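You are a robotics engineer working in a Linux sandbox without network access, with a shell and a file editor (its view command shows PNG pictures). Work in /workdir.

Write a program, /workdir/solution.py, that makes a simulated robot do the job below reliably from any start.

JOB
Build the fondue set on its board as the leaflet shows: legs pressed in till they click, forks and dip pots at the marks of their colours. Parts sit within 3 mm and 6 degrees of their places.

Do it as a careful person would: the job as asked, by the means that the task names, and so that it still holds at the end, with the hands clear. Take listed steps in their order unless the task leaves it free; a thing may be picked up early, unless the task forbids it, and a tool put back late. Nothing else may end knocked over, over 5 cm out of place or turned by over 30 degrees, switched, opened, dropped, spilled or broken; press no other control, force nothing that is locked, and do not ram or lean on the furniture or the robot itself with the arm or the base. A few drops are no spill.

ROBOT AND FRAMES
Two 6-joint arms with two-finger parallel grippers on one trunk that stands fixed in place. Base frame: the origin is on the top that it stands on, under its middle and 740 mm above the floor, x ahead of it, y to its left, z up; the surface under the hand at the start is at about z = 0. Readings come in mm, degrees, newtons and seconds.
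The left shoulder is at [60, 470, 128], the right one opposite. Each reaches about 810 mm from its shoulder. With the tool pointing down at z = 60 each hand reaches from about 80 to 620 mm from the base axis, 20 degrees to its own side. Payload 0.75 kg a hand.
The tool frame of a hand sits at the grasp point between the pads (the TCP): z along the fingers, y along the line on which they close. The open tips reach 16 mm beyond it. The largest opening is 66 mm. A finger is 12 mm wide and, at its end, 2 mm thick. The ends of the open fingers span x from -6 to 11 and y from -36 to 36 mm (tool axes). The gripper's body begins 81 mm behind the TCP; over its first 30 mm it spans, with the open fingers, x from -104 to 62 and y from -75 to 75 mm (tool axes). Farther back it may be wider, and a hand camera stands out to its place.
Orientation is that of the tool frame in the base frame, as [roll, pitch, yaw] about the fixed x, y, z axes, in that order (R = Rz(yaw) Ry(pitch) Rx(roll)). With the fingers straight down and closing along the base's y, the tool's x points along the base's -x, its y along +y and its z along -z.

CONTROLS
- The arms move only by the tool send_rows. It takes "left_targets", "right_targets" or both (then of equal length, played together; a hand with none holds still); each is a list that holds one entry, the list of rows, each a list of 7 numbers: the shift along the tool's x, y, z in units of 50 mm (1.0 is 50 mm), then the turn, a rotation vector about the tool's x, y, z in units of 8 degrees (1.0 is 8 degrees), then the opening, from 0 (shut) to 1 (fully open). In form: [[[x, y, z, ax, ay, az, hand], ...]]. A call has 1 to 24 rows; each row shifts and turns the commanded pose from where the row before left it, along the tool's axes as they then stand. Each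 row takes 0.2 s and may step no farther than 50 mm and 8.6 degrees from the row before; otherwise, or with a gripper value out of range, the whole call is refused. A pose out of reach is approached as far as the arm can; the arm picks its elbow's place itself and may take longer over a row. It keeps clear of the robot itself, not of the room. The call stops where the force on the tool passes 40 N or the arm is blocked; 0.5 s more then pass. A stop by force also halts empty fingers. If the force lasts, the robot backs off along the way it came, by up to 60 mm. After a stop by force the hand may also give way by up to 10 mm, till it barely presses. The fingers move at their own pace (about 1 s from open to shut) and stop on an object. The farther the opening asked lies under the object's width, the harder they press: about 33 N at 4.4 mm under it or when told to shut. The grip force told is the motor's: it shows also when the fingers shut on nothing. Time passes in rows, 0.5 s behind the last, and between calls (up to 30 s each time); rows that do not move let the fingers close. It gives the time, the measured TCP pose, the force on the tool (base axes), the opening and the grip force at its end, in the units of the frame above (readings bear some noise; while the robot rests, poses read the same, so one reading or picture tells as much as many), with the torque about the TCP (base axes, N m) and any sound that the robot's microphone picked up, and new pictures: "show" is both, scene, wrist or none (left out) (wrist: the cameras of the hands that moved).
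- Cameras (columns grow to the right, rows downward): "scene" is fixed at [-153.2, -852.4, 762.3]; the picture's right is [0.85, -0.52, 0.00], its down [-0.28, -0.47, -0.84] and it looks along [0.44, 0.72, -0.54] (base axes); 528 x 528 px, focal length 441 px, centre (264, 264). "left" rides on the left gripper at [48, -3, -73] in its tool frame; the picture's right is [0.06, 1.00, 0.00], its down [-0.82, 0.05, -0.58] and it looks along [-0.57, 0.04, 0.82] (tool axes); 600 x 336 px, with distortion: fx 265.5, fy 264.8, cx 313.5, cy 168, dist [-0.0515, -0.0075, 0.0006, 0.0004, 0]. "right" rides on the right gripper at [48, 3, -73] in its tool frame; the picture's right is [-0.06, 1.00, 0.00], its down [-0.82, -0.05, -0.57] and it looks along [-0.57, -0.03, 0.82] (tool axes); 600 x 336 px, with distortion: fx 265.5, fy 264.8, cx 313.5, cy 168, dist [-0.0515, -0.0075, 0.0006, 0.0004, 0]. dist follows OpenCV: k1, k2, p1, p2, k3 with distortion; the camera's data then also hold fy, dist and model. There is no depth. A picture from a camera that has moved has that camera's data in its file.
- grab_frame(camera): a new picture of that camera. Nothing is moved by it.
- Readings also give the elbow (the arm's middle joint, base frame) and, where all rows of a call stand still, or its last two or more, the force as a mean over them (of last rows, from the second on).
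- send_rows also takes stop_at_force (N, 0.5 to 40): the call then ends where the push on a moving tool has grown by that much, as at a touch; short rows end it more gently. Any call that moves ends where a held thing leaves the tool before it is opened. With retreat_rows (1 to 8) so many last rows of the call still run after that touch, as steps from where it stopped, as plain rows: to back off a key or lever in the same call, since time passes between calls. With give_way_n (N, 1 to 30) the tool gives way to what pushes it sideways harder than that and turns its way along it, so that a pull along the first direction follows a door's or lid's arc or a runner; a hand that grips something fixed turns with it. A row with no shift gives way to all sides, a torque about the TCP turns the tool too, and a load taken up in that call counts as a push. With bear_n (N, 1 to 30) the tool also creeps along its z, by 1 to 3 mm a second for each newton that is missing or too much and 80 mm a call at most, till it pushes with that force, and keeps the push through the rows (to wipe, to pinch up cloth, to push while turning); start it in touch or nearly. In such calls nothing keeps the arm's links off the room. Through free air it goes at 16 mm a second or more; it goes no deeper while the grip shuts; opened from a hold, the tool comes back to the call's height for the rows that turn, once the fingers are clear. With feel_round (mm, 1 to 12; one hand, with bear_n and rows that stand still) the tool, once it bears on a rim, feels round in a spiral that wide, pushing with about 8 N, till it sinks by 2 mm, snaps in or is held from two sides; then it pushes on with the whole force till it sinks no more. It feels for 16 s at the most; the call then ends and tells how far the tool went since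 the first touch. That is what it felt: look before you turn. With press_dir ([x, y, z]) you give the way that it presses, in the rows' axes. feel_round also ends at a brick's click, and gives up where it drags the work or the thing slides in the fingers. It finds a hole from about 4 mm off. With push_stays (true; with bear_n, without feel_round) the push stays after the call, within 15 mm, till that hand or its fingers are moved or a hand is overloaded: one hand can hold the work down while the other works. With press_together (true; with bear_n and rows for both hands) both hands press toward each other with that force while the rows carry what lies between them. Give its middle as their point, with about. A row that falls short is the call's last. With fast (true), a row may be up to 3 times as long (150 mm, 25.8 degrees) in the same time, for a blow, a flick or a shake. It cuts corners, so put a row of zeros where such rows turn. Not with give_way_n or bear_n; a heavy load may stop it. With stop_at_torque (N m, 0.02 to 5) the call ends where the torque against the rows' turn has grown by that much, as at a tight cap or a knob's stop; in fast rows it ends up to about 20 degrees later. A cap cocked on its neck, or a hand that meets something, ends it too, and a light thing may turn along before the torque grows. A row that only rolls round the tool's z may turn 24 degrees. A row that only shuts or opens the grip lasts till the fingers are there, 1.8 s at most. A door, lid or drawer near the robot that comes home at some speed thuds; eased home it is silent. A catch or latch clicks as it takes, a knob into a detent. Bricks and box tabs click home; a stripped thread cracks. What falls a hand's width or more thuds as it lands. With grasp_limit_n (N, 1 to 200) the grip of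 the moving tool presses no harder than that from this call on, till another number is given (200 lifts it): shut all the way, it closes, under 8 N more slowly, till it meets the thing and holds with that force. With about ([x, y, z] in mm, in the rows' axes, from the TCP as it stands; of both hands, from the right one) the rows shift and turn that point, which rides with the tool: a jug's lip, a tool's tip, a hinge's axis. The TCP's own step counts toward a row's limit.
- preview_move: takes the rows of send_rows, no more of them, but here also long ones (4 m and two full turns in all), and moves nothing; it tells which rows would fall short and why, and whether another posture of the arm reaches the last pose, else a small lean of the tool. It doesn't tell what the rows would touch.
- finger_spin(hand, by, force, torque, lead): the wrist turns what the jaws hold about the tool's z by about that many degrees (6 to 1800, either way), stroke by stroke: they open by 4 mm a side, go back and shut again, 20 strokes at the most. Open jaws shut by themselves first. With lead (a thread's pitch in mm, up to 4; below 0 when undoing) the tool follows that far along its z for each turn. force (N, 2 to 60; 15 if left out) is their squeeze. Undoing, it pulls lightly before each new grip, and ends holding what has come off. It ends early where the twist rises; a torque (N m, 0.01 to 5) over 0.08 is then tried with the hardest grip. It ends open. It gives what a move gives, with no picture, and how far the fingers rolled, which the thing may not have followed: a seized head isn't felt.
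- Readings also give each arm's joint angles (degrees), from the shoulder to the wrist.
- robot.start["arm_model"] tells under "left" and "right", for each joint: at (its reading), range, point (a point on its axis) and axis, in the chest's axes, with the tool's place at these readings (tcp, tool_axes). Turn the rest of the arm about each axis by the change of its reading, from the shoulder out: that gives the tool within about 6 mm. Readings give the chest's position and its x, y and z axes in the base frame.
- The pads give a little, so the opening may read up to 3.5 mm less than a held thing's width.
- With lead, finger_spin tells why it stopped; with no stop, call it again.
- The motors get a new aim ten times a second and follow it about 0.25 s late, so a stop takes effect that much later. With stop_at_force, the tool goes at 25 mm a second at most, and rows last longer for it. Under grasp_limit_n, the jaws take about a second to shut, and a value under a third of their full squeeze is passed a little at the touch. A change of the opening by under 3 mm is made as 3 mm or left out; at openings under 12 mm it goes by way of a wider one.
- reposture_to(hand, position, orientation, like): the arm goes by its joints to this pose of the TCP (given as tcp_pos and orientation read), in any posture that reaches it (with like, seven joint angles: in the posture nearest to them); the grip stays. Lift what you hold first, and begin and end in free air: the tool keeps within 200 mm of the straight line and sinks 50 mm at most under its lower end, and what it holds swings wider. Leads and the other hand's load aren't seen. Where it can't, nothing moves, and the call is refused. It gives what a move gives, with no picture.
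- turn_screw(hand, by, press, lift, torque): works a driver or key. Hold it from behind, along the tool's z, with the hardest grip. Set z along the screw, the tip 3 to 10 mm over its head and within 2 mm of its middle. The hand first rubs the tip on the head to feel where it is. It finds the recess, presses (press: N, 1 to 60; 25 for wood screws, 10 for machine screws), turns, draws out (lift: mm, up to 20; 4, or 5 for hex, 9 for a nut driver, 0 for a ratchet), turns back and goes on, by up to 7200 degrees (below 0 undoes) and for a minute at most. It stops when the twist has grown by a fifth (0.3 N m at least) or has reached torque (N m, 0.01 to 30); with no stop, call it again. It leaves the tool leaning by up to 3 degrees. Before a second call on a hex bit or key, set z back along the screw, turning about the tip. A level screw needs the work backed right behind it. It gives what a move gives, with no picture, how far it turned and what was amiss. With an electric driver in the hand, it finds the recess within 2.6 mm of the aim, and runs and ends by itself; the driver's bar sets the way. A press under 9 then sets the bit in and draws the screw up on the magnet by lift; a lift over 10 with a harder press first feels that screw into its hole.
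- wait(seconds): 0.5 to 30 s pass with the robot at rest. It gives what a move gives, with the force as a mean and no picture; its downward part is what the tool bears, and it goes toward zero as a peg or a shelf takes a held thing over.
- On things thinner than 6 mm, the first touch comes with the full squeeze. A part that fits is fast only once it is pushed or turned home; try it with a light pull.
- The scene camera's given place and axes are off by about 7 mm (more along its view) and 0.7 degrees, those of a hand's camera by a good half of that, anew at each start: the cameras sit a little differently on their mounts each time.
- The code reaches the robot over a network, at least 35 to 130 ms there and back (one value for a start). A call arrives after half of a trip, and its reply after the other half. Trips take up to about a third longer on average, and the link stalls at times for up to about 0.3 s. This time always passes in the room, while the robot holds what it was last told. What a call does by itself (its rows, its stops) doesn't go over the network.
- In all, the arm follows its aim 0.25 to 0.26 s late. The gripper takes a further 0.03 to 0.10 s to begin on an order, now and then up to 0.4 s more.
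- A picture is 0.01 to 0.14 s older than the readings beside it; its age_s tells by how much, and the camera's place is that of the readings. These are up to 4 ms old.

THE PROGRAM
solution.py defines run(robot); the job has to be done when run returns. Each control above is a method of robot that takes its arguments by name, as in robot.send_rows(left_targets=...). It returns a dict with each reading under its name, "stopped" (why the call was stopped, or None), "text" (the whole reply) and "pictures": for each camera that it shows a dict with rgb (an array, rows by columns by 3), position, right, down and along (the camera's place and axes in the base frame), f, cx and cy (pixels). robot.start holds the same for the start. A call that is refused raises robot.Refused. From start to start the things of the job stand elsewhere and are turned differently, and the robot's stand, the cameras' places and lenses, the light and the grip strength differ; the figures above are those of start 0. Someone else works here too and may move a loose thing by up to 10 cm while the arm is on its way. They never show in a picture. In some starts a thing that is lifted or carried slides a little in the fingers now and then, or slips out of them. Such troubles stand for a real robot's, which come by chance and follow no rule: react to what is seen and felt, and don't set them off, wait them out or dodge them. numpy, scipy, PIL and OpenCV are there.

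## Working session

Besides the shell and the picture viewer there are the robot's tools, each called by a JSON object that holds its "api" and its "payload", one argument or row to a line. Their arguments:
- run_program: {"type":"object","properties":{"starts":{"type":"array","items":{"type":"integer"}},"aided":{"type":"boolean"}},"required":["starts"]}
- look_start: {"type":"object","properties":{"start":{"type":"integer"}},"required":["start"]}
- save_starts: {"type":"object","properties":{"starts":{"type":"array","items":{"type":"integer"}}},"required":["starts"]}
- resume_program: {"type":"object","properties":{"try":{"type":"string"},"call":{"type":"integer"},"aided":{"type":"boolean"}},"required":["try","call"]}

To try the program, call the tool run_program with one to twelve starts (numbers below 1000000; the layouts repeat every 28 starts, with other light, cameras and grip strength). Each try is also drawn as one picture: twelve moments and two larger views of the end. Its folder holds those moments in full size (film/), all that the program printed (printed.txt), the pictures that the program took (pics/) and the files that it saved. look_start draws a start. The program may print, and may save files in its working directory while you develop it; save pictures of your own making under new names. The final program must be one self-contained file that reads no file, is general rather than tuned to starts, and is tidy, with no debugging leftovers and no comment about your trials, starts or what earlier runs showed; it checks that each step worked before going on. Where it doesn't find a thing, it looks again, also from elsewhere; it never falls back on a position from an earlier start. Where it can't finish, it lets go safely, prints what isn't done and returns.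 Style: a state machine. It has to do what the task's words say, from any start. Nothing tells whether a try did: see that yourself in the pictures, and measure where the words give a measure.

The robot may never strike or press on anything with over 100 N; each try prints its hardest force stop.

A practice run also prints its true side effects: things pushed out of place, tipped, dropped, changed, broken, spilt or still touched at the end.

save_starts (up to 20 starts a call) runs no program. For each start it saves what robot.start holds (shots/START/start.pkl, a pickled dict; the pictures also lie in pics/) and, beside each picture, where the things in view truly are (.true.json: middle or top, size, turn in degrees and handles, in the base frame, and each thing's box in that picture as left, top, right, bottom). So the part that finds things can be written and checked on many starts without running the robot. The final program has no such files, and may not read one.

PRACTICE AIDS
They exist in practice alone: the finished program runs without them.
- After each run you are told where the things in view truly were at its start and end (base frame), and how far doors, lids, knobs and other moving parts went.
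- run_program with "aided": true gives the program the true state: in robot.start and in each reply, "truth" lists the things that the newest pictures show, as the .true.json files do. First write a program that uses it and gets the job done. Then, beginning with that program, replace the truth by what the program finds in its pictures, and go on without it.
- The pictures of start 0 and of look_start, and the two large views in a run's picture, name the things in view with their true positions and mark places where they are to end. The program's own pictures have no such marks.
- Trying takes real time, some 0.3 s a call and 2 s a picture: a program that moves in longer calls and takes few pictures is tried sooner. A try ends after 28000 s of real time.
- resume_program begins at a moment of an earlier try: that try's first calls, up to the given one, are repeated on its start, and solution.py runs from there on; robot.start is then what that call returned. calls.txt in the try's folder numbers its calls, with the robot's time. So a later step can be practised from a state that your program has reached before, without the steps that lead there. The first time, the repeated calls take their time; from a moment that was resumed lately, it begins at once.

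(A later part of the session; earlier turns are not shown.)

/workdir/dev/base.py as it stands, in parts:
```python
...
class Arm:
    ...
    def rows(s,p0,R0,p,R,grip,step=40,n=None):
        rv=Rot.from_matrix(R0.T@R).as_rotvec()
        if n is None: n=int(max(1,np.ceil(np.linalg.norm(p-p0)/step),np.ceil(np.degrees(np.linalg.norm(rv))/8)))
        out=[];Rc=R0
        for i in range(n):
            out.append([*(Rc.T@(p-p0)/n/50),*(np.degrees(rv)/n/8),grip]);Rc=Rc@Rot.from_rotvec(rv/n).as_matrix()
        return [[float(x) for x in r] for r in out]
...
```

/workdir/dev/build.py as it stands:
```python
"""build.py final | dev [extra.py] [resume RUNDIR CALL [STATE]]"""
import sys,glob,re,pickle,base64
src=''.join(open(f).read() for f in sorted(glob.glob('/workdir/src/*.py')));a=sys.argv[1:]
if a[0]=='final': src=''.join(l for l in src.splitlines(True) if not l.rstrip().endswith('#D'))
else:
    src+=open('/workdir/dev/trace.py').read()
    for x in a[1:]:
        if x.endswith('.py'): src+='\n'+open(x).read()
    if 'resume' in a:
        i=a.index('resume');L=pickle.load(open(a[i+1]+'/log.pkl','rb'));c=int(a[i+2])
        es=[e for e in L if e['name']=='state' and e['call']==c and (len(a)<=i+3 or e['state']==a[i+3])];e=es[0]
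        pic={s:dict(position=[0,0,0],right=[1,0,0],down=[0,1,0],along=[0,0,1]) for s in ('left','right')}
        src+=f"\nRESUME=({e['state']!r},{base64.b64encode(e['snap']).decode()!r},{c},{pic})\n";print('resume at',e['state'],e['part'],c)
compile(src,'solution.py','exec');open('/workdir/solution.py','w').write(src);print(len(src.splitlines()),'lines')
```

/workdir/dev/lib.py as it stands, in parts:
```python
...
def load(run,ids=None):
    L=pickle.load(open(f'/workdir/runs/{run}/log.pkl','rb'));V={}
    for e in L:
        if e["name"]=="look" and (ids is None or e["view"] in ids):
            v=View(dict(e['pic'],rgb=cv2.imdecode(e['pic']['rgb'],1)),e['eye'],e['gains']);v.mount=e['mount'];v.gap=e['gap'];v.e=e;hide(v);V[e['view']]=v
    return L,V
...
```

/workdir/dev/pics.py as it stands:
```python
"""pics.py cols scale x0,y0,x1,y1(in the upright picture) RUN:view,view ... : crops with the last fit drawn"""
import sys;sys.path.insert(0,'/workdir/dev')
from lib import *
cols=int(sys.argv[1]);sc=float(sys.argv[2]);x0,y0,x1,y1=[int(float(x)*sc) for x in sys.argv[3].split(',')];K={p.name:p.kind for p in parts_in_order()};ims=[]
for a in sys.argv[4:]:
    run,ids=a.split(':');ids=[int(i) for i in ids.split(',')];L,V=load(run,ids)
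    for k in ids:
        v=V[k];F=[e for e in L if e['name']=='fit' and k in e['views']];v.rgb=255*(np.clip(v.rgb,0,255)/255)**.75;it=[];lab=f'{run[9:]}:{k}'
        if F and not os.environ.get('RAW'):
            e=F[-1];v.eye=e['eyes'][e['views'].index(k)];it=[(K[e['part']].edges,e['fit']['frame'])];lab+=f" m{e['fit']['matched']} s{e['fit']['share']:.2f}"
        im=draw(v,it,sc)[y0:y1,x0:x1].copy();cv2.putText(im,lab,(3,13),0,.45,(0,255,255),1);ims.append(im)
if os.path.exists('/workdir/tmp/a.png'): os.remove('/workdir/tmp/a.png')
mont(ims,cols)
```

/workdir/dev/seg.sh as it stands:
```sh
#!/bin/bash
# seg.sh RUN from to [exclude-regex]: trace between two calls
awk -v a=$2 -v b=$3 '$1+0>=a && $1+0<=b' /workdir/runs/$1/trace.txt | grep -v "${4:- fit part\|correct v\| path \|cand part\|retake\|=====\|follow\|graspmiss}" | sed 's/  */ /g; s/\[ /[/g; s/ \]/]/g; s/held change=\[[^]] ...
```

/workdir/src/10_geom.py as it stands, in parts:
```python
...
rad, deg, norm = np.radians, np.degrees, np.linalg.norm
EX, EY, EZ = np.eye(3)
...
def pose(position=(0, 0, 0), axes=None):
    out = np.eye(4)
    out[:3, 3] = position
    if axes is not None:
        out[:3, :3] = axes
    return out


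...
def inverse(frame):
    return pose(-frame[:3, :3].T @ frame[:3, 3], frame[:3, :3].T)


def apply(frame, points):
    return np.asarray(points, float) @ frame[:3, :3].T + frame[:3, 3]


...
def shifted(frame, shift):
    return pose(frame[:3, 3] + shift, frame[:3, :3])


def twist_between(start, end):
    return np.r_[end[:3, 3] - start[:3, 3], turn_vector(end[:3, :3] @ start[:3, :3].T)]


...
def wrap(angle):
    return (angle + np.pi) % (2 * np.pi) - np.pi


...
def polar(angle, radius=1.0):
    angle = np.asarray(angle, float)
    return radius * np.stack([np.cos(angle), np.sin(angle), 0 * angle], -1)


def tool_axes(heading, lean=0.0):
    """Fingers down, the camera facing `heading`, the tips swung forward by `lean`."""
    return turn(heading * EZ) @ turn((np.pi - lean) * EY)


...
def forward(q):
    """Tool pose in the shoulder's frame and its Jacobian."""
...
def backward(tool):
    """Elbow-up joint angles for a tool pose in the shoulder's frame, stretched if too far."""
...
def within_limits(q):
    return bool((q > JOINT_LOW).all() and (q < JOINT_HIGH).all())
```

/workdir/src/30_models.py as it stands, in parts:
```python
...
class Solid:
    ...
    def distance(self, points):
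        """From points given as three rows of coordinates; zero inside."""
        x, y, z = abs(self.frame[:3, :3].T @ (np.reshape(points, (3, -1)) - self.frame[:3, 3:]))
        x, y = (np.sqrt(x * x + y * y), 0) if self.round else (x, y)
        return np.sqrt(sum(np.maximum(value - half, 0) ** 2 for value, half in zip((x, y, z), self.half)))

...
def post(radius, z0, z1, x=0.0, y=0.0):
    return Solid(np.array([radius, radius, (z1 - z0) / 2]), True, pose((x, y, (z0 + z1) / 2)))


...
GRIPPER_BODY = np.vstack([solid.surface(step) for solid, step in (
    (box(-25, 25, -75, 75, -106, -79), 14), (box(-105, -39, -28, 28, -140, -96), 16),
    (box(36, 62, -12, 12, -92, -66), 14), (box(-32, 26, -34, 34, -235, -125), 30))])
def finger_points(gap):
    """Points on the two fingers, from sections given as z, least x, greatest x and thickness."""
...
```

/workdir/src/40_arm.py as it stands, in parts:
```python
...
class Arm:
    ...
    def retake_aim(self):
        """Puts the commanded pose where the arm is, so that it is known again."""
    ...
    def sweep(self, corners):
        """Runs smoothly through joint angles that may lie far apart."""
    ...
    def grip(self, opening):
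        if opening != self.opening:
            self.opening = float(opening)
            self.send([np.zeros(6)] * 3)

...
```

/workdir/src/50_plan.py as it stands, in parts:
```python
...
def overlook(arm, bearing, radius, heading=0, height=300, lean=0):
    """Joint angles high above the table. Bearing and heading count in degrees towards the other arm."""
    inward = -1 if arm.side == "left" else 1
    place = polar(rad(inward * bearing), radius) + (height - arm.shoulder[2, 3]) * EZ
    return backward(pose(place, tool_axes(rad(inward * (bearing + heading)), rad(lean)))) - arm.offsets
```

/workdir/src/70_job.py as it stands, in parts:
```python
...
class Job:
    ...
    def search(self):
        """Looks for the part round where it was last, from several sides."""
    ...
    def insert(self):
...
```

```bash
cd /workdir && export OMP_NUM_THREADS=1 OPENBLAS_NUM_THREADS=1; python3 - <<'E'
import pickle,numpy as np
np.set_printoptions(precision=1,suppress=True,linewidth=200)
st=pickle.load(open('/workdir/shots/0/start.pkl','rb'));print(st['arm_model']['right']['range'],st['arm_model']['left']['range'])
for s in (30,32,38,49,54):
    L=pickle.load(open(f'runs/018_start{s}/log.pkl','rb'));Q=np.degrees([e['q'] for e in L if e['name']=='follow']);print(s,Q.min(0),Q.max(0))
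E
cat > dev/ins.py <<'E'
"""ins.py RUNGLOB [part-regex]: one line per insertion"""
import pickle,sys,glob,re,numpy as np
f=lambda m,n=3:','.join(f'{x:.1f}' for x in m[:n])
for r in sorted(glob.glob('/workdir/runs/'+sys.argv[1])):
    try: L=pickle.load(open(r+'/log.pkl','rb'))
    except Exception: continue
    o='';n=0
    for e in L:
        if e['name']=='state': p=e['part']
        if e['name']=='aligned': n+=1;a=e['miss']
        if e['name']=='lowered':
            if n: o+=f" {e['call']} a{n}({f(a,2)})";n=0
            o+=f" l({f(e['miss'])})"
        if e['name']=='failed': o+=' FAIL'
        if e['name']=='push': last=e;o+='.'
        if e['name']=='verify':
            o+=f" V({f(e['miss'])};{f(e['miss'][3:])})"
            if re.search(sys.argv[2] if len(sys.argv)>2 else '',p): print(r.split('start')[-1],p[:8],o)
            o=''
E
python3 dev/ins.py '018*' 'leg|lid|^pot' | cut -c1-190
```

```text
[[-175.0, 175.0], [-104.0, 70.0], [0.0, 0.0], [2.0, 178.0], [-175.0, 175.0], [-105.0, 126.0], [-175.0, 175.0]] [[-175.0, 175.0], [-104.0, 70.0], [0.0, 0.0], [2.0, 178.0], [-175.0, 175.0], [-105.0, 126.0], [-175.0, 175.0]]
30 [-100.9  -37.8   33.8  -27.3   24.1 -148.6] [ 90.   47.3 153.3  36.5 118.8 166.1]
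32 [ -89.1  -48.    26.3  -30.5   35.6 -157.4] [100.6  55.2 146.2  30.4 115.4 166.6]
38 [ -93.4  -34.7   33.7  -32.8   39.8 -167.1] [ 95.6  50.7 155.6  27.5 113.6 162.9]
49 [ -90.1  -52.1   28.3  -42.    41.2 -162.9] [ 99.5  52.1 154.2  29.4 125.7 145.6]
54 [ -96.8  -53.4   33.6  -30.8   28.8 -165.1] [ 87.6  53.7 160.1  32.8 120.5 166. ]
30 leg 1  152 a6(0.4,-0.5) l(-0.4,0.6,0.4) V(-2.9,1.2,2.1;0.9,3.5,-0.0)
30 leg 1  FAIL 177 a4(-0.2,-0.6) l(-0.4,-0.2,0.8) V(-0.7,0.4,1.1;0.1,0.1,-0.0)
30 leg 1 ....... V(-1.2,-0.2,-0.3;-0.1,0.7,0.0)
30 leg 2  221 a3(-0.5,0.4) l(-0.0,0.0,0.4) V(-0.5,0.9,0.1;0.5,0.1,-0.0)
30 leg 2 ....... V(-0.3,0.4,-0.4;0.1,0.1,-0.0)
30 leg 3  266 a3(0.4,-0.2) l(0.7,0.1,-0.2) V(-2.3,-1.6,0.6;-1.0,1.8,-0.0)
30 leg 3  FAIL 293 a5(0.5,0.1) l(0.4,-0.1,-0.2) V(-1.0,-0.8,0.9;-0.3,0.7,-0.0)
30 leg 3 .... V(-0.1,0.4,0.2;-0.3,0.1,-0.0)
30 pot  360 a1(-0.4,-0.2) l(-0.0,0.8,-1.2) V(0.4,-1.0,-0.1;0.1,-0.5,2.0)
30 pot  FAIL 413 a6(0.1,-0.4) l(-0.8,-1.5,2.7) V(-0.8,-1.1,0.6;0.1,-0.0,-1.8)
30 lid  451 a3(-0.0,-0.4) l(-0.2,0.7,1.7) V(-0.5,0.4,0.9;-0.2,-0.1,-0.0)
30 lid  479 a3(0.4,-0.1) l(-0.3,0.2,2.5) V(-0.6,0.5,2.1;-0.4,0.0,0.0)
32 leg 1  198 a4(-0.0,0.6) l(-0.1,0.5,0.5) V(-0.9,0.9,0.4;0.2,0.3,-0.0)
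32 leg 1 ...... V(-0.7,-0.9,0.2;-0.2,0.1,0.0)
32 leg 2  243 a3(0.4,0.3) l(0.1,0.5,0.6) V(0.2,-0.3,0.4;0.1,0.0,0.0)
32 leg 2  271 a3(0.4,-0.2) l(-0.6,-1.9,-0.3) V(-0.6,-1.4,-0.5;-1.2,0.7,0.0)
32 leg 2 ...... V(-0.4,-1.0,0.1;-0.4,0.2,0.0)
32 leg 3  323 a7(-0.5,0.3) l(-0.1,0.2,0.6) V(-0.1,0.4,0.7;0.3,-0.2,-0.0)
32 leg 3  344 a1(0.2,0.1) l(-0.3,-0.0,-0.1) V(-0.4,-0.1,0.6;-0.3,0.2,-0.0)
32 leg 3 ..... V(-0.2,-0.2,-0.6;-0.2,0.2,-0.0)
32 pot  412 a3(-0.2,-0.4) l(-0.1,-0.1,2.0) V(-0.4,-0.1,2.0;0.1,0.3,1.2)
32 lid  442 a4(0.4,0.6) l(-0.3,-0.5,2.4) V(0.1,-0.2,2.5;-0.1,-0.2,-0.0)
38 leg 1  157 a6(0.4,-0.8) l(-0.5,-0.2,0.1) V(-0.7,-0.3,0.7;-0.1,-0.1,-0.0)
38 leg 1 ..... V(-1.0,-0.6,0.5;-0.3,0.3,0.0)
38 leg 2  201 a3(0.1,0.1) l(0.1,-0.3,-0.0) V(-0.5,0.7,0.8;-0.4,-0.2,0.0)
38 leg 2 . V(-0.5,-0.7,-0.0;-1.0,0.3,-0.0)
38 leg 3  246 a5(-0.6,-0.6) l(-1.7,-1.8,-0.2) V(-1.8,-1.2,-0.0;-1.0,1.8,-0.0)
38 leg 3 . V(-0.6,0.1,-0.1;-0.1,0.3,-0.0)
38 pot  321 a7(0.2,1.2) l(-0.4,0.2,2.5) V(-1.5,0.0,1.7;-0.7,0.8,2.6)
38 lid  350 a3(0.1,-0.3) l(-0.3,2.1,4.4) FAIL 366 a5(-0.2,-0.3) l(0.7,1.3,2.7) V(0.1,1.0,2.3;-0.4,0.2,0.0)
49 leg 1  208 a2(-0.0,0.4) l(0.9,1.8,1.0) V(1.0,1.5,1.1;-0.0,-0.1,0.0)
49 leg 1  235 a3(0.4,-0.1) l(-0.6,0.1,0.9) V(-1.6,-0.3,0.2;-0.3,1.3,-0.0)
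49 leg 1 ...... V(-0.9,-0.3,-1.5;-0.2,1.0,0.0)
49 leg 2  282 a5(0.7,0.1) l(0.4,0.6,1.2) V(0.2,0.6,1.2;0.1,0.2,-0.0)
49 leg 2  313 a4(0.2,-0.7) l(0.8,0.3,-0.4) V(0.6,0.5,-2.2;-0.6,0.9,-0.0)
49 leg 2 ....... V(-1.0,-0.9,-0.1;-0.4,0.5,0.0)
49 leg 3  361 a5(-0.2,0.6) l(0.5,-0.3,1.3) V(0.3,-0.1,1.6;-0.2,-0.1,-0.0)
49 leg 3  395 a7(0.2,0.5) l(0.6,0.3,-0.4) V(-0.8,-0.0,-0.4;-0.7,1.2,-0.0)
49 leg 3 ....... V(-0.9,-0.7,0.1;-0.3,0.5,-0.0)
49 pot  477 a4(-0.1,-0.7) l(0.6,0.5,0.7) V(-2.5,0.3,1.1;-0.2,0.1,3.0)
49 lid  517 a4(0.2,-0.0) l(1.7,1.1,4.1) FAIL 527 a2(-0.2,0.4) l(0.1,0.5,1.5) V(-0.1,0.6,2.2;-1.1,0.2,0.0)
54 leg 1  148 a4(-0.2,-0.2) l(0.0,-0.5,-0.0) V(-1.0,-0.1,0.4;-0.1,0.2,-0.0)
54 leg 1 ...... V(-1.2,0.9,1.1;0.1,0.0,0.0)
54 leg 2  195 a4(-0.5,0.2) l(-0.2,-0.1,0.1) V(-0.1,0.3,0.5;0.1,0.0,0.0)
54 leg 2 ....... V(-0.6,0.4,-0.3;-0.0,0.2,-0.0)
54 leg 3  246 a5(0.5,0.1) l(-0.2,0.0,1.1) V(-2.0,-1.0,0.1;-1.2,1.9,0.0)
54 leg 3 ...... V(-0.7,0.4,0.4;-0.2,0.3,-0.0)
54 pot  327 a5(-0.2,-0.5) l(-0.2,-0.9,0.9) V(-0.5,-1.7,0.8;0.1,0.1,2.2)
54 pot  369 a7(-0.1,-1.5) l(-0.1,1.2,1.2) V(-0.3,1.4,0.9;-0.0,0.0,2.0)
54 lid  394 a1(0.2,-0.2) l(0.6,2.1,6.5) FAIL 410 a5(-0.4,-0.4) l(1.3,-0.2,0.5) V(1.6,-0.1,0.5;-1.3,0.1,0.0)
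54 lid  440 a3(0.4,0.4) l(0.3,0.0,1.4) V(0.3,0.3,1.7;-0.2,-0.1,0.0)
```

```bash
cd /workdir && export OMP_NUM_THREADS=1 OPENBLAS_NUM_THREADS=1; X="correct v\| path \|retake\|=====\|follow\|graspmiss"; W=230 bash dev/seg.sh 018_start38 69 80 "$X" | sed 's/guess=.*fit=//' | cut -c1-130 | head -9; W=230 bash dev/seg.sh 018_start30 362 386 "$X" | sed 's/guess=.*fit=//'| cut -c1-150 | head -24;  W=230 bash dev/seg.sh 018_start49 818 862 | grep -v aligned | cut -c1-130 | grep -v "took=False" | head -20
```

```text
69 leaflet score=0.98 frame=[[220. 23.33 0.] r[0. 0. -8.]]
69 rack score=0.92 fit=[[73.09 477.14 -1.07] r[0.28 0.06 -2.26] m1179 s0.91]
69 fit part=snuffer views=[6, 3, 2] [[108.59 333.66 -1.1] r[0.52 -0.22 -0.] m170 s1.00]
69 fit part=snuffer views=[6, 3, 2] [[108.75 333.63 -1.41] r[0.44 -0.33 -0.01] m171 s1.00]
69 cand part=snuffer score=0.98 fit=[[108.75 333.63 -1.41] r[0.44 -0.33 -0.01] m171 s1.00]
69 fit part=snuffer views=[23, 15, 11] [[-235.36 -156.63 -0.05] r[-0.08 0.19 0.02] m46 s0.22]
69 fit part=snuffer views=[23, 15, 11] [[-235.24 -156.55 -0.2] r[0.01 0.18 0.02] m47 s0.22]
69 cand part=snuffer score=0.70 fit=[[-235.24 -156.55 -0.2] r[0.01 0.18 0.02] m47 s0.22]
69 fit part=snuffer views=[3, 21, 1] [[86.81 352.39 0.06] r[-0.1 -0.01 0.] m28 s0.13]
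363 fit part=pot views=[144] [[-199.57 -161.01 -0.14] r[0.58 -0.23 -118.41] m119 s0.98]
366 fit part=pot views=[145] [[-200.82 -161.42 -0.29] r[-0.08 0.07 -118.03] m256 s0.88]
366 r handle score=1.00 turned=[[-200.82 -161.42 -0.29] r[-0. -0. -118.]] view=145
366 fit part=pot views=[145] [[-200.84 -161.4 -0.29] r[-0.09 0.1 -118.02] m256 s0.88]
366 verify part=pot miss=[0.43 -1.01 -0.14 0.08 -0.51 1.98] heard=[]
366 l plan part=pot cost=0.02 style=(-1, 0) angle=90 steps=0 goal=[0. 0. 91.5] final=True
371 fit part=pot views=[146] [[-200.44 -159.09 1.17] r[0.81 1.44 -117.75] m189 s0.98]
371 l handle score=1.00 turned=[[-200.44 -159.09 1.17] r[-0. -0. -116.8]] view=146
371 fit part=pot views=[146] [[-200.42 -159.49 1.16] r[0.19 0.64 -117.6] m192 s1.00]
371 l plan part=pot cost=0.02 style=(-1, 0) angle=90 steps=0 goal=[0. 0. 91.5] final=True
374 fit part=pot views=[147] [[-199.89 -158.05 -0.5] r[0.78 -0.45 -117.61] m19 s0.16]
374 failed part=pot reason=not where it was
378 fit part=pot views=[148] [[-189.37 -110.33 -0.26] r[-0.13 0.26 -7.51] m228 s0.79]
378 fit part=pot views=[148] [[-189.39 -110.29 -0.34] r[-0.36 0.05 -118.52] m245 s0.85]
378 cand part=pot score=0.88 fit=[[-189.39 -110.29 -0.34] r[-0.36 0.05 -118.52] m245 s0.85]
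378 fit part=pot views=[148] [[-190.99 -137.44 0.08] r[-0.04 -0.08 5.99] m58 s0.20]
378 fit part=pot views=[148] [[-190.43 -137.61 0.11] r[-0.18 -0.01 -126.07] m56 s0.20]
378 cand part=pot score=0.64 fit=[[-190.43 -137.61 0.11] r[-0.18 -0.01 -126.07] m56 s0.20]
378 fit part=pot views=[148] [[-245.07 -140.08 -0.08] r[-0.09 0.16 -1.99] m26 s0.10]
378 fit part=pot views=[148] [[-244.7 -141.54 -0.06] r[0.13 -0.07 -11.43] m31 s0.12]
378 cand part=pot score=0.60 fit=[[-244.7 -141.54 -0.06] r[0.13 -0.07 -11.43] m31 s0.12]
378 l plan part=pot cost=0.10 style=(-1, 0) angle=90 steps=0 goal=[0. 0. 91.5] final=True
383 fit part=pot views=[149] [[-189.98 -110.87 1.53] r[-2.65 -1.11 -118.76] m181 s0.99]
383 l handle score=1.00 turned=[[-189.98 -110.87 1.53] r[-0. -0. -119.]] view=149
818 l held slid=[-3.56 1.61 2.56 -0.85 -2.32 0.17] scores=[16.43 26.25 0.53 0.78] took=True v=293
821 l held slid=[1.4 0.14 -1.96 -0.06 0.69 0.01] scores=[22.43 28.54 0.64 0.83] took=True v=294
822 l send {'rows': 8, 'options': {}} None [] tcp [50.08 134.75 266.79] F [13.1 -21. 7.8] gap 13.2
823 l held slid=[-2.82 -0.05 2.31 0.01 -1.87 -0.02] scores=[21.14 28.89 0.61 0.86] took=True v=295
824 l send {'rows': 10, 'options': {}} None [] tcp [49.09 133.95 269.31] F [13.9 -22.2 10.] gap 13.2
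827 l lowered miss=[0.86 -2.31 102.62 -1.26 -0.7 -0.17]
827 failed part=purple fork reason=it doesn't go down
828 l send {'rows': 6, 'options': {}} None [] tcp [50.33 131.94 289.24] F [-10.9 21. -11.8] gap 13.2
830 l send {'rows': 6, 'options': {}} None [] tcp [49.22 133.15 283.72] F [13.5 -23.4 10.] gap 13.2
832 l send {'rows': 8, 'options': {}} None [] tcp [48.89 134.11 265.91] F [13.1 -21.7 9.7] gap 13.2
836 l send {'rows': 9, 'options': {}} None [] tcp [49.57 133.66 270.21] F [13.1 -22.3 9.4] gap 13.2
839 l lowered miss=[1.26 -2.77 102.57 -1.3 -0.75 -0.25]
839 failed part=purple fork reason=it doesn't go down
840 l send {'rows': 6, 'options': {}} None [] tcp [50.64 131.2 292.18] F [-11.1 19.8 -12.8] gap 13.2
844 l send {'rows': 8, 'options': {}} None [] tcp [49.27 134.16 270.23] F [13.1 -23.3 10.] gap 13.2
846 l send {'rows': 9, 'options': {}} None [] tcp [48.99 135.07 270.81] F [13.3 -22.2 9.2] gap 13.2
848 l send {'rows': 9, 'options': {}} None [] tcp [49.58 133.67 270.21] F [13. -22.4 8.8] gap 13.2
851 l lowered miss=[0.83 -1.75 102.76 -1.02 -0.79 -0.28]
851 failed part=purple fork reason=it doesn't go down
854 failed part=purple fork reason=not seen at its place
```

```bash
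cd /workdir && export OMP_NUM_THREADS=1 OPENBLAS_NUM_THREADS=1; cat > dev/x5.py <<'E'
def experiment(job):
    arm=job.arms[1];arm.retake_aim();arm.sweep([overlook(arm,0,260)]);out=[];rng=np.random.default_rng(1)
    while len(out)<260:
        r,z,h,l=rng.uniform((110,25,-175,-20),(230,110,175,40));b=rng.choice([0,60])
        T=pose(polar(rad(b),r)+(z-128)*EZ,tool_axes(rad(b+h),rad(l)));q=backward(T)
        if not within_limits(q): continue
        mid=backward(shifted(T,polar(rad(b),120)+60*EZ));mid[5]=q[5]+wrap(mid[5]-q[5])
        path=[arm.aim+(mid-arm.aim)*s for s in (0,.25,.5,.75,1)]+[q];rows=[]
        for a,c in zip(path,path[1:]):
            s=twist_between(pose(),inverse(forward(a)[0])@forward(c)[0]);rows.append([*(s[:3]/50).tolist(),*(deg(s[3:])/8).tolist(),1.0])
        try: t=job.robot.preview_move(right_targets=[rows])['text']
        except Exception as e: t='EXC '+str(e)
        out.append((r,z,h,l,b,q,t))
    _pk.dump(out,open('prev.pkl','wb'))
E
python3 dev/build.py dev dev/x5.py
```

```text
1735 lines
```

{"api": "run_program", "payload": {
  "starts": [21],
  "aided": true
}}

```text
start 21: the program ran to its end; ended at 18 s after 262 calls; force stops 0; side effects: none; picture: runs/019_start21/film.png
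truly, at the start (base frame, mm): red fondue fork middle [372.0, 311.0, 106.0], turned -72.0 degrees; yellow fondue fork middle [408.0, 364.0, 106.0], turned -72.0 degrees; green fondue fork middle [420.0, 326.0, 106.0], turned -72.0 degrees; blue fondue fork middle [313.0, 334.0, 106.0], turned -72.0 degrees; white fondue fork middle [325.0, 296.0, 106.0], turned -72.0 degrees; purple fondue fork middle [360.0, 349.0, 106.0], turned -72.0 degrees; trivet ring middle [250.0, 109.0, 21.0], turned -102.0 degrees; spirit burner middle [525.0, 124.0, 18.0], turned -171.0 degrees; brass snuffer middle [385.0, 121.0, 12.0], turned -87.0 degrees; fondue pot middle [164.0, -649.0, 32.0], turned 165.0 degrees; fondue pot lid middle [626.0, -585.0, 20.0], turned -26.0 degrees; green dip pot middle [416.0, -541.0, 19.0], turned 102.0 degrees; yellow dip pot middle [223.0, -484.0, 19.0], turned -66.0 degrees; blue dip pot middle [320.0, -469.0, 19.0], turned -75.0 degrees; burner stand leg middle [328.0, 251.0, 53.0], turned -72.0 degrees; burner stand leg middle [386.0, 269.0, 53.0], turned -72.0 degrees
truly, at the end (base frame, mm): red fondue fork middle [372.0, 311.0, 106.0], turned -72.0 degrees; yellow fondue fork middle [408.0, 364.0, 106.0], turned -72.0 degrees; green fondue fork middle [420.0, 326.0, 106.0], turned -72.0 degrees; blue fondue fork middle [313.0, 334.0, 106.0], turned -72.0 degrees; white fondue fork middle [325.0, 296.0, 106.0], turned -72.0 degrees; purple fondue fork middle [360.0, 349.0, 106.0], turned -72.0 degrees; trivet ring middle [250.0, 109.0, 21.0], turned -102.0 degrees; spirit burner middle [525.0, 124.0, 18.0], turned -171.0 degrees; brass snuffer middle [385.0, 121.0, 12.0], turned -87.0 degrees; fondue pot middle [164.0, -649.0, 32.0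], turned 165.0 degrees; fondue pot lid middle [626.0, -585.0, 20.0], turned -26.0 degrees; green dip pot middle [416.0, -541.0, 19.0], turned 102.0 degrees; yellow dip pot middle [223.0, -484.0, 19.0], turned -66.0 degrees; blue dip pot middle [320.0, -469.0, 19.0], turned -75.0 degrees; burner stand leg middle [328.0, 251.0, 53.0], turned -72.0 degrees; burner stand leg middle [386.0, 269.0, 53.0], turned -72.0 degrees
```

```bash
cd /workdir && export OMP_NUM_THREADS=1 OPENBLAS_NUM_THREADS=1; python3 - <<'E'
import pickle,re,collections
P=pickle.load(open('runs/019_start21/prev.pkl','rb'))
C=collections.Counter(re.sub(r'[-\d.]+','N',p[-1])[:330] for p in P)
for k,n in C.most_common(5): print(n,repr(k))
print([p[-1] for p in P if 'short' in p[-1]][3][:400])
E
```

```text
192 'every row is in reach'
41 "right hand would fall short: row N (row N: the arm would meet the robot's body; short by N mm and N degrees; no clear posture reaches the last pose from here)"
27 "right hand would fall short: row N (row N: the arm would meet the robot's body; short by N mm and N degrees; no clear posture reaches the last pose from here; it does with the tool turned by [N, N, N] degrees about the base axes)"
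right hand would fall short: row 5 (row 5: the arm would meet the robot's body; short by 30.0 mm and 0.0 degrees; no clear posture reaches the last pose from here)
```

```bash
cd /workdir && export OMP_NUM_THREADS=1 OPENBLAS_NUM_THREADS=1; cat > tmp/pv.py <<'E'
import sys;sys.path.insert(0,'dev')
from lib import *
import re
P=pickle.load(open('runs/019_start21/prev.pkl','rb'))
bad=np.array(['short' in p[-1] for p in P]);Q=[p[5] for p in P]
pts=np.vstack([GRIPPER_BODY,*finger_points(66)])
W=np.array([apply(shifted(forward(q)[0],128*EZ),pts) for q in Q])
def test(sol,name):
    d=np.array([min(s.distance(w.T).min() for s in sol) for w in W])
    print(name,'bad rooms',np.sort(d[bad])[::-1][:9].round(),'good rooms',np.sort(d[~bad])[[0,2,5,10,15,20,30,40]].round())
test([post(108,0,15),post(76,0,85),post(60,0,160)],'now')
for r2,r3,top in ((76,70,160),(76,60,200),(76,70,200),(85,75,190),(76,50,230),(76,76,170)):
    test([post(108,0,15),post(r2,0,85),post(r3,0,top)],(r2,r3,top))
sol=[post(108,0,15),post(76,0,85),post(60,0,160)]
d=np.array([min(s.distance(w.T).min() for s in sol) for w in W])
for i in np.argsort(-d*bad)[:10]: print(np.round(P[i][:5]),deg(Q[i]).round(),d[i].round(),re.search(r'short by (\S+)',P[i][-1])[1])
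E
python3 tmp/pv.py
```

```text
now bad rooms [29. 27. 24. 20. 20. 20. 19. 18. 15.] good rooms [ 0.  0.  0.  0.  4. 15. 21. 27.]
(76, 70, 160) bad rooms [29. 21. 20. 19. 17. 15. 14. 13. 11.] good rooms [ 0.  0.  0.  0.  0.  6. 14. 17.]
(76, 60, 200) bad rooms [29. 27. 24. 20. 20. 19. 16. 15. 15.] good rooms [ 0.  0.  0.  0.  0.  4. 17. 23.]
(76, 70, 200) bad rooms [29. 21. 20. 17. 15. 14. 11. 10.  9.] good rooms [ 0.  0.  0.  0.  0.  0.  8. 17.]
(85, 75, 190) bad rooms [24. 15. 15. 12. 12. 12. 11.  5.  4.] good rooms [ 0.  0.  0.  0.  0.  0.  3. 12.]
(76, 50, 230) bad rooms [29. 29. 27. 24. 23. 22. 22. 20. 19.] good rooms [ 0.  0.  0.  0.  5. 13. 25. 30.]
(76, 76, 170) bad rooms [23. 15. 15. 14. 13. 11. 11. 11.  8.] good rooms [ 0.  0.  0.  0.  0.  0.  6. 11.]
[166.  39. 131.   6.  60.] [  55.  -21.  151.    5.   54. -138.] 29.0 4.0
[146.  79. -50.  -7.  60.] [ 53. -31. 148.   5.  68.  41.] 27.0 8.0
[172.  46. -75.  24.   0.] [ 28. -21. 153. -29.  57. 121.] 24.0 7.0
[ 124.   65. -143.   18.   60.] [ 72. -24. 149.  -8.  72. 158.] 20.0 10.0
[161.  34.  47.   3.   0.] [ -3. -26. 155.   3.  49. -51.] 20.0 13.0
[129.  86. -37.  -3.   0.] [ -2. -39. 151.   2.  70.  34.] 20.0 15.0
[150.  69. 101.  21.   0.] [ -24.  -24.  149.   19.   69. -133.] 19.0 10.0
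[ 139.   90. -101.   30.    0.] [ 32. -24. 147. -22.  79. 141.] 18.0 8.0
[161.  42. -69.   8.  60.] [ 69. -27. 155. -10.  52.  84.] 15.0 14.0
[ 162.   25. -101.   26.   60.] [ 85. -11. 150. -24.  59. 142.] 15.0 6.0
```

```bash
cd /workdir && export OMP_NUM_THREADS=1 OPENBLAS_NUM_THREADS=1; cat > tmp/pv.py <<'E'
import sys;sys.path.insert(0,'dev')
from lib import *
import re
from scipy.optimize import differential_evolution
P=pickle.load(open('runs/019_start21/prev.pkl','rb'))
bad=np.array(['short' in p[-1] for p in P]);Q=[p[5] for p in P]
T=np.array([shifted(forward(q)[0],128*EZ) for q in Q])
def dist(pts,top):
    W=np.einsum('nij,kj->nki',T[:,:3,:3],np.array(pts,float))+T[:,None,:3,3]
    return np.hypot(np.hypot(W[...,0],W[...,1]),np.maximum(W[...,2]-top,0)).min(1)
def m(x): return np.minimum(dist([(x[0],s*x[1],x[2]) for s in (-1,0,1)],x[3])-x[4],dist([(x[5],0,x[6])],x[3])-x[7])
def cost(x): d=m(x);return np.where(bad,2*np.maximum(d+3,0),np.maximum(3-d,0)).sum()
r=differential_evolution(cost,[(-30,30),(0,100),(-120,0),(60,260),(40,160),(-120,60),(-160,0),(20,160)],seed=1,maxiter=150)
d=m(r.x);print(r.x.round(),r.fun,np.sort(d[bad])[::-1][:8].round(),np.sort(d[~bad])[:14].round())
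E
python3 tmp/pv.py
```

```text
[  3.  39. -43.  60. 134. -98. -25.  70.] 144.1324416625369 [12.  1.  1. -0. -3. -3. -3. -4.] [-16. -15. -13. -10.  -3.  -3.  -3.  -0.   0.   1.   2.   2.   3.   3.]
```

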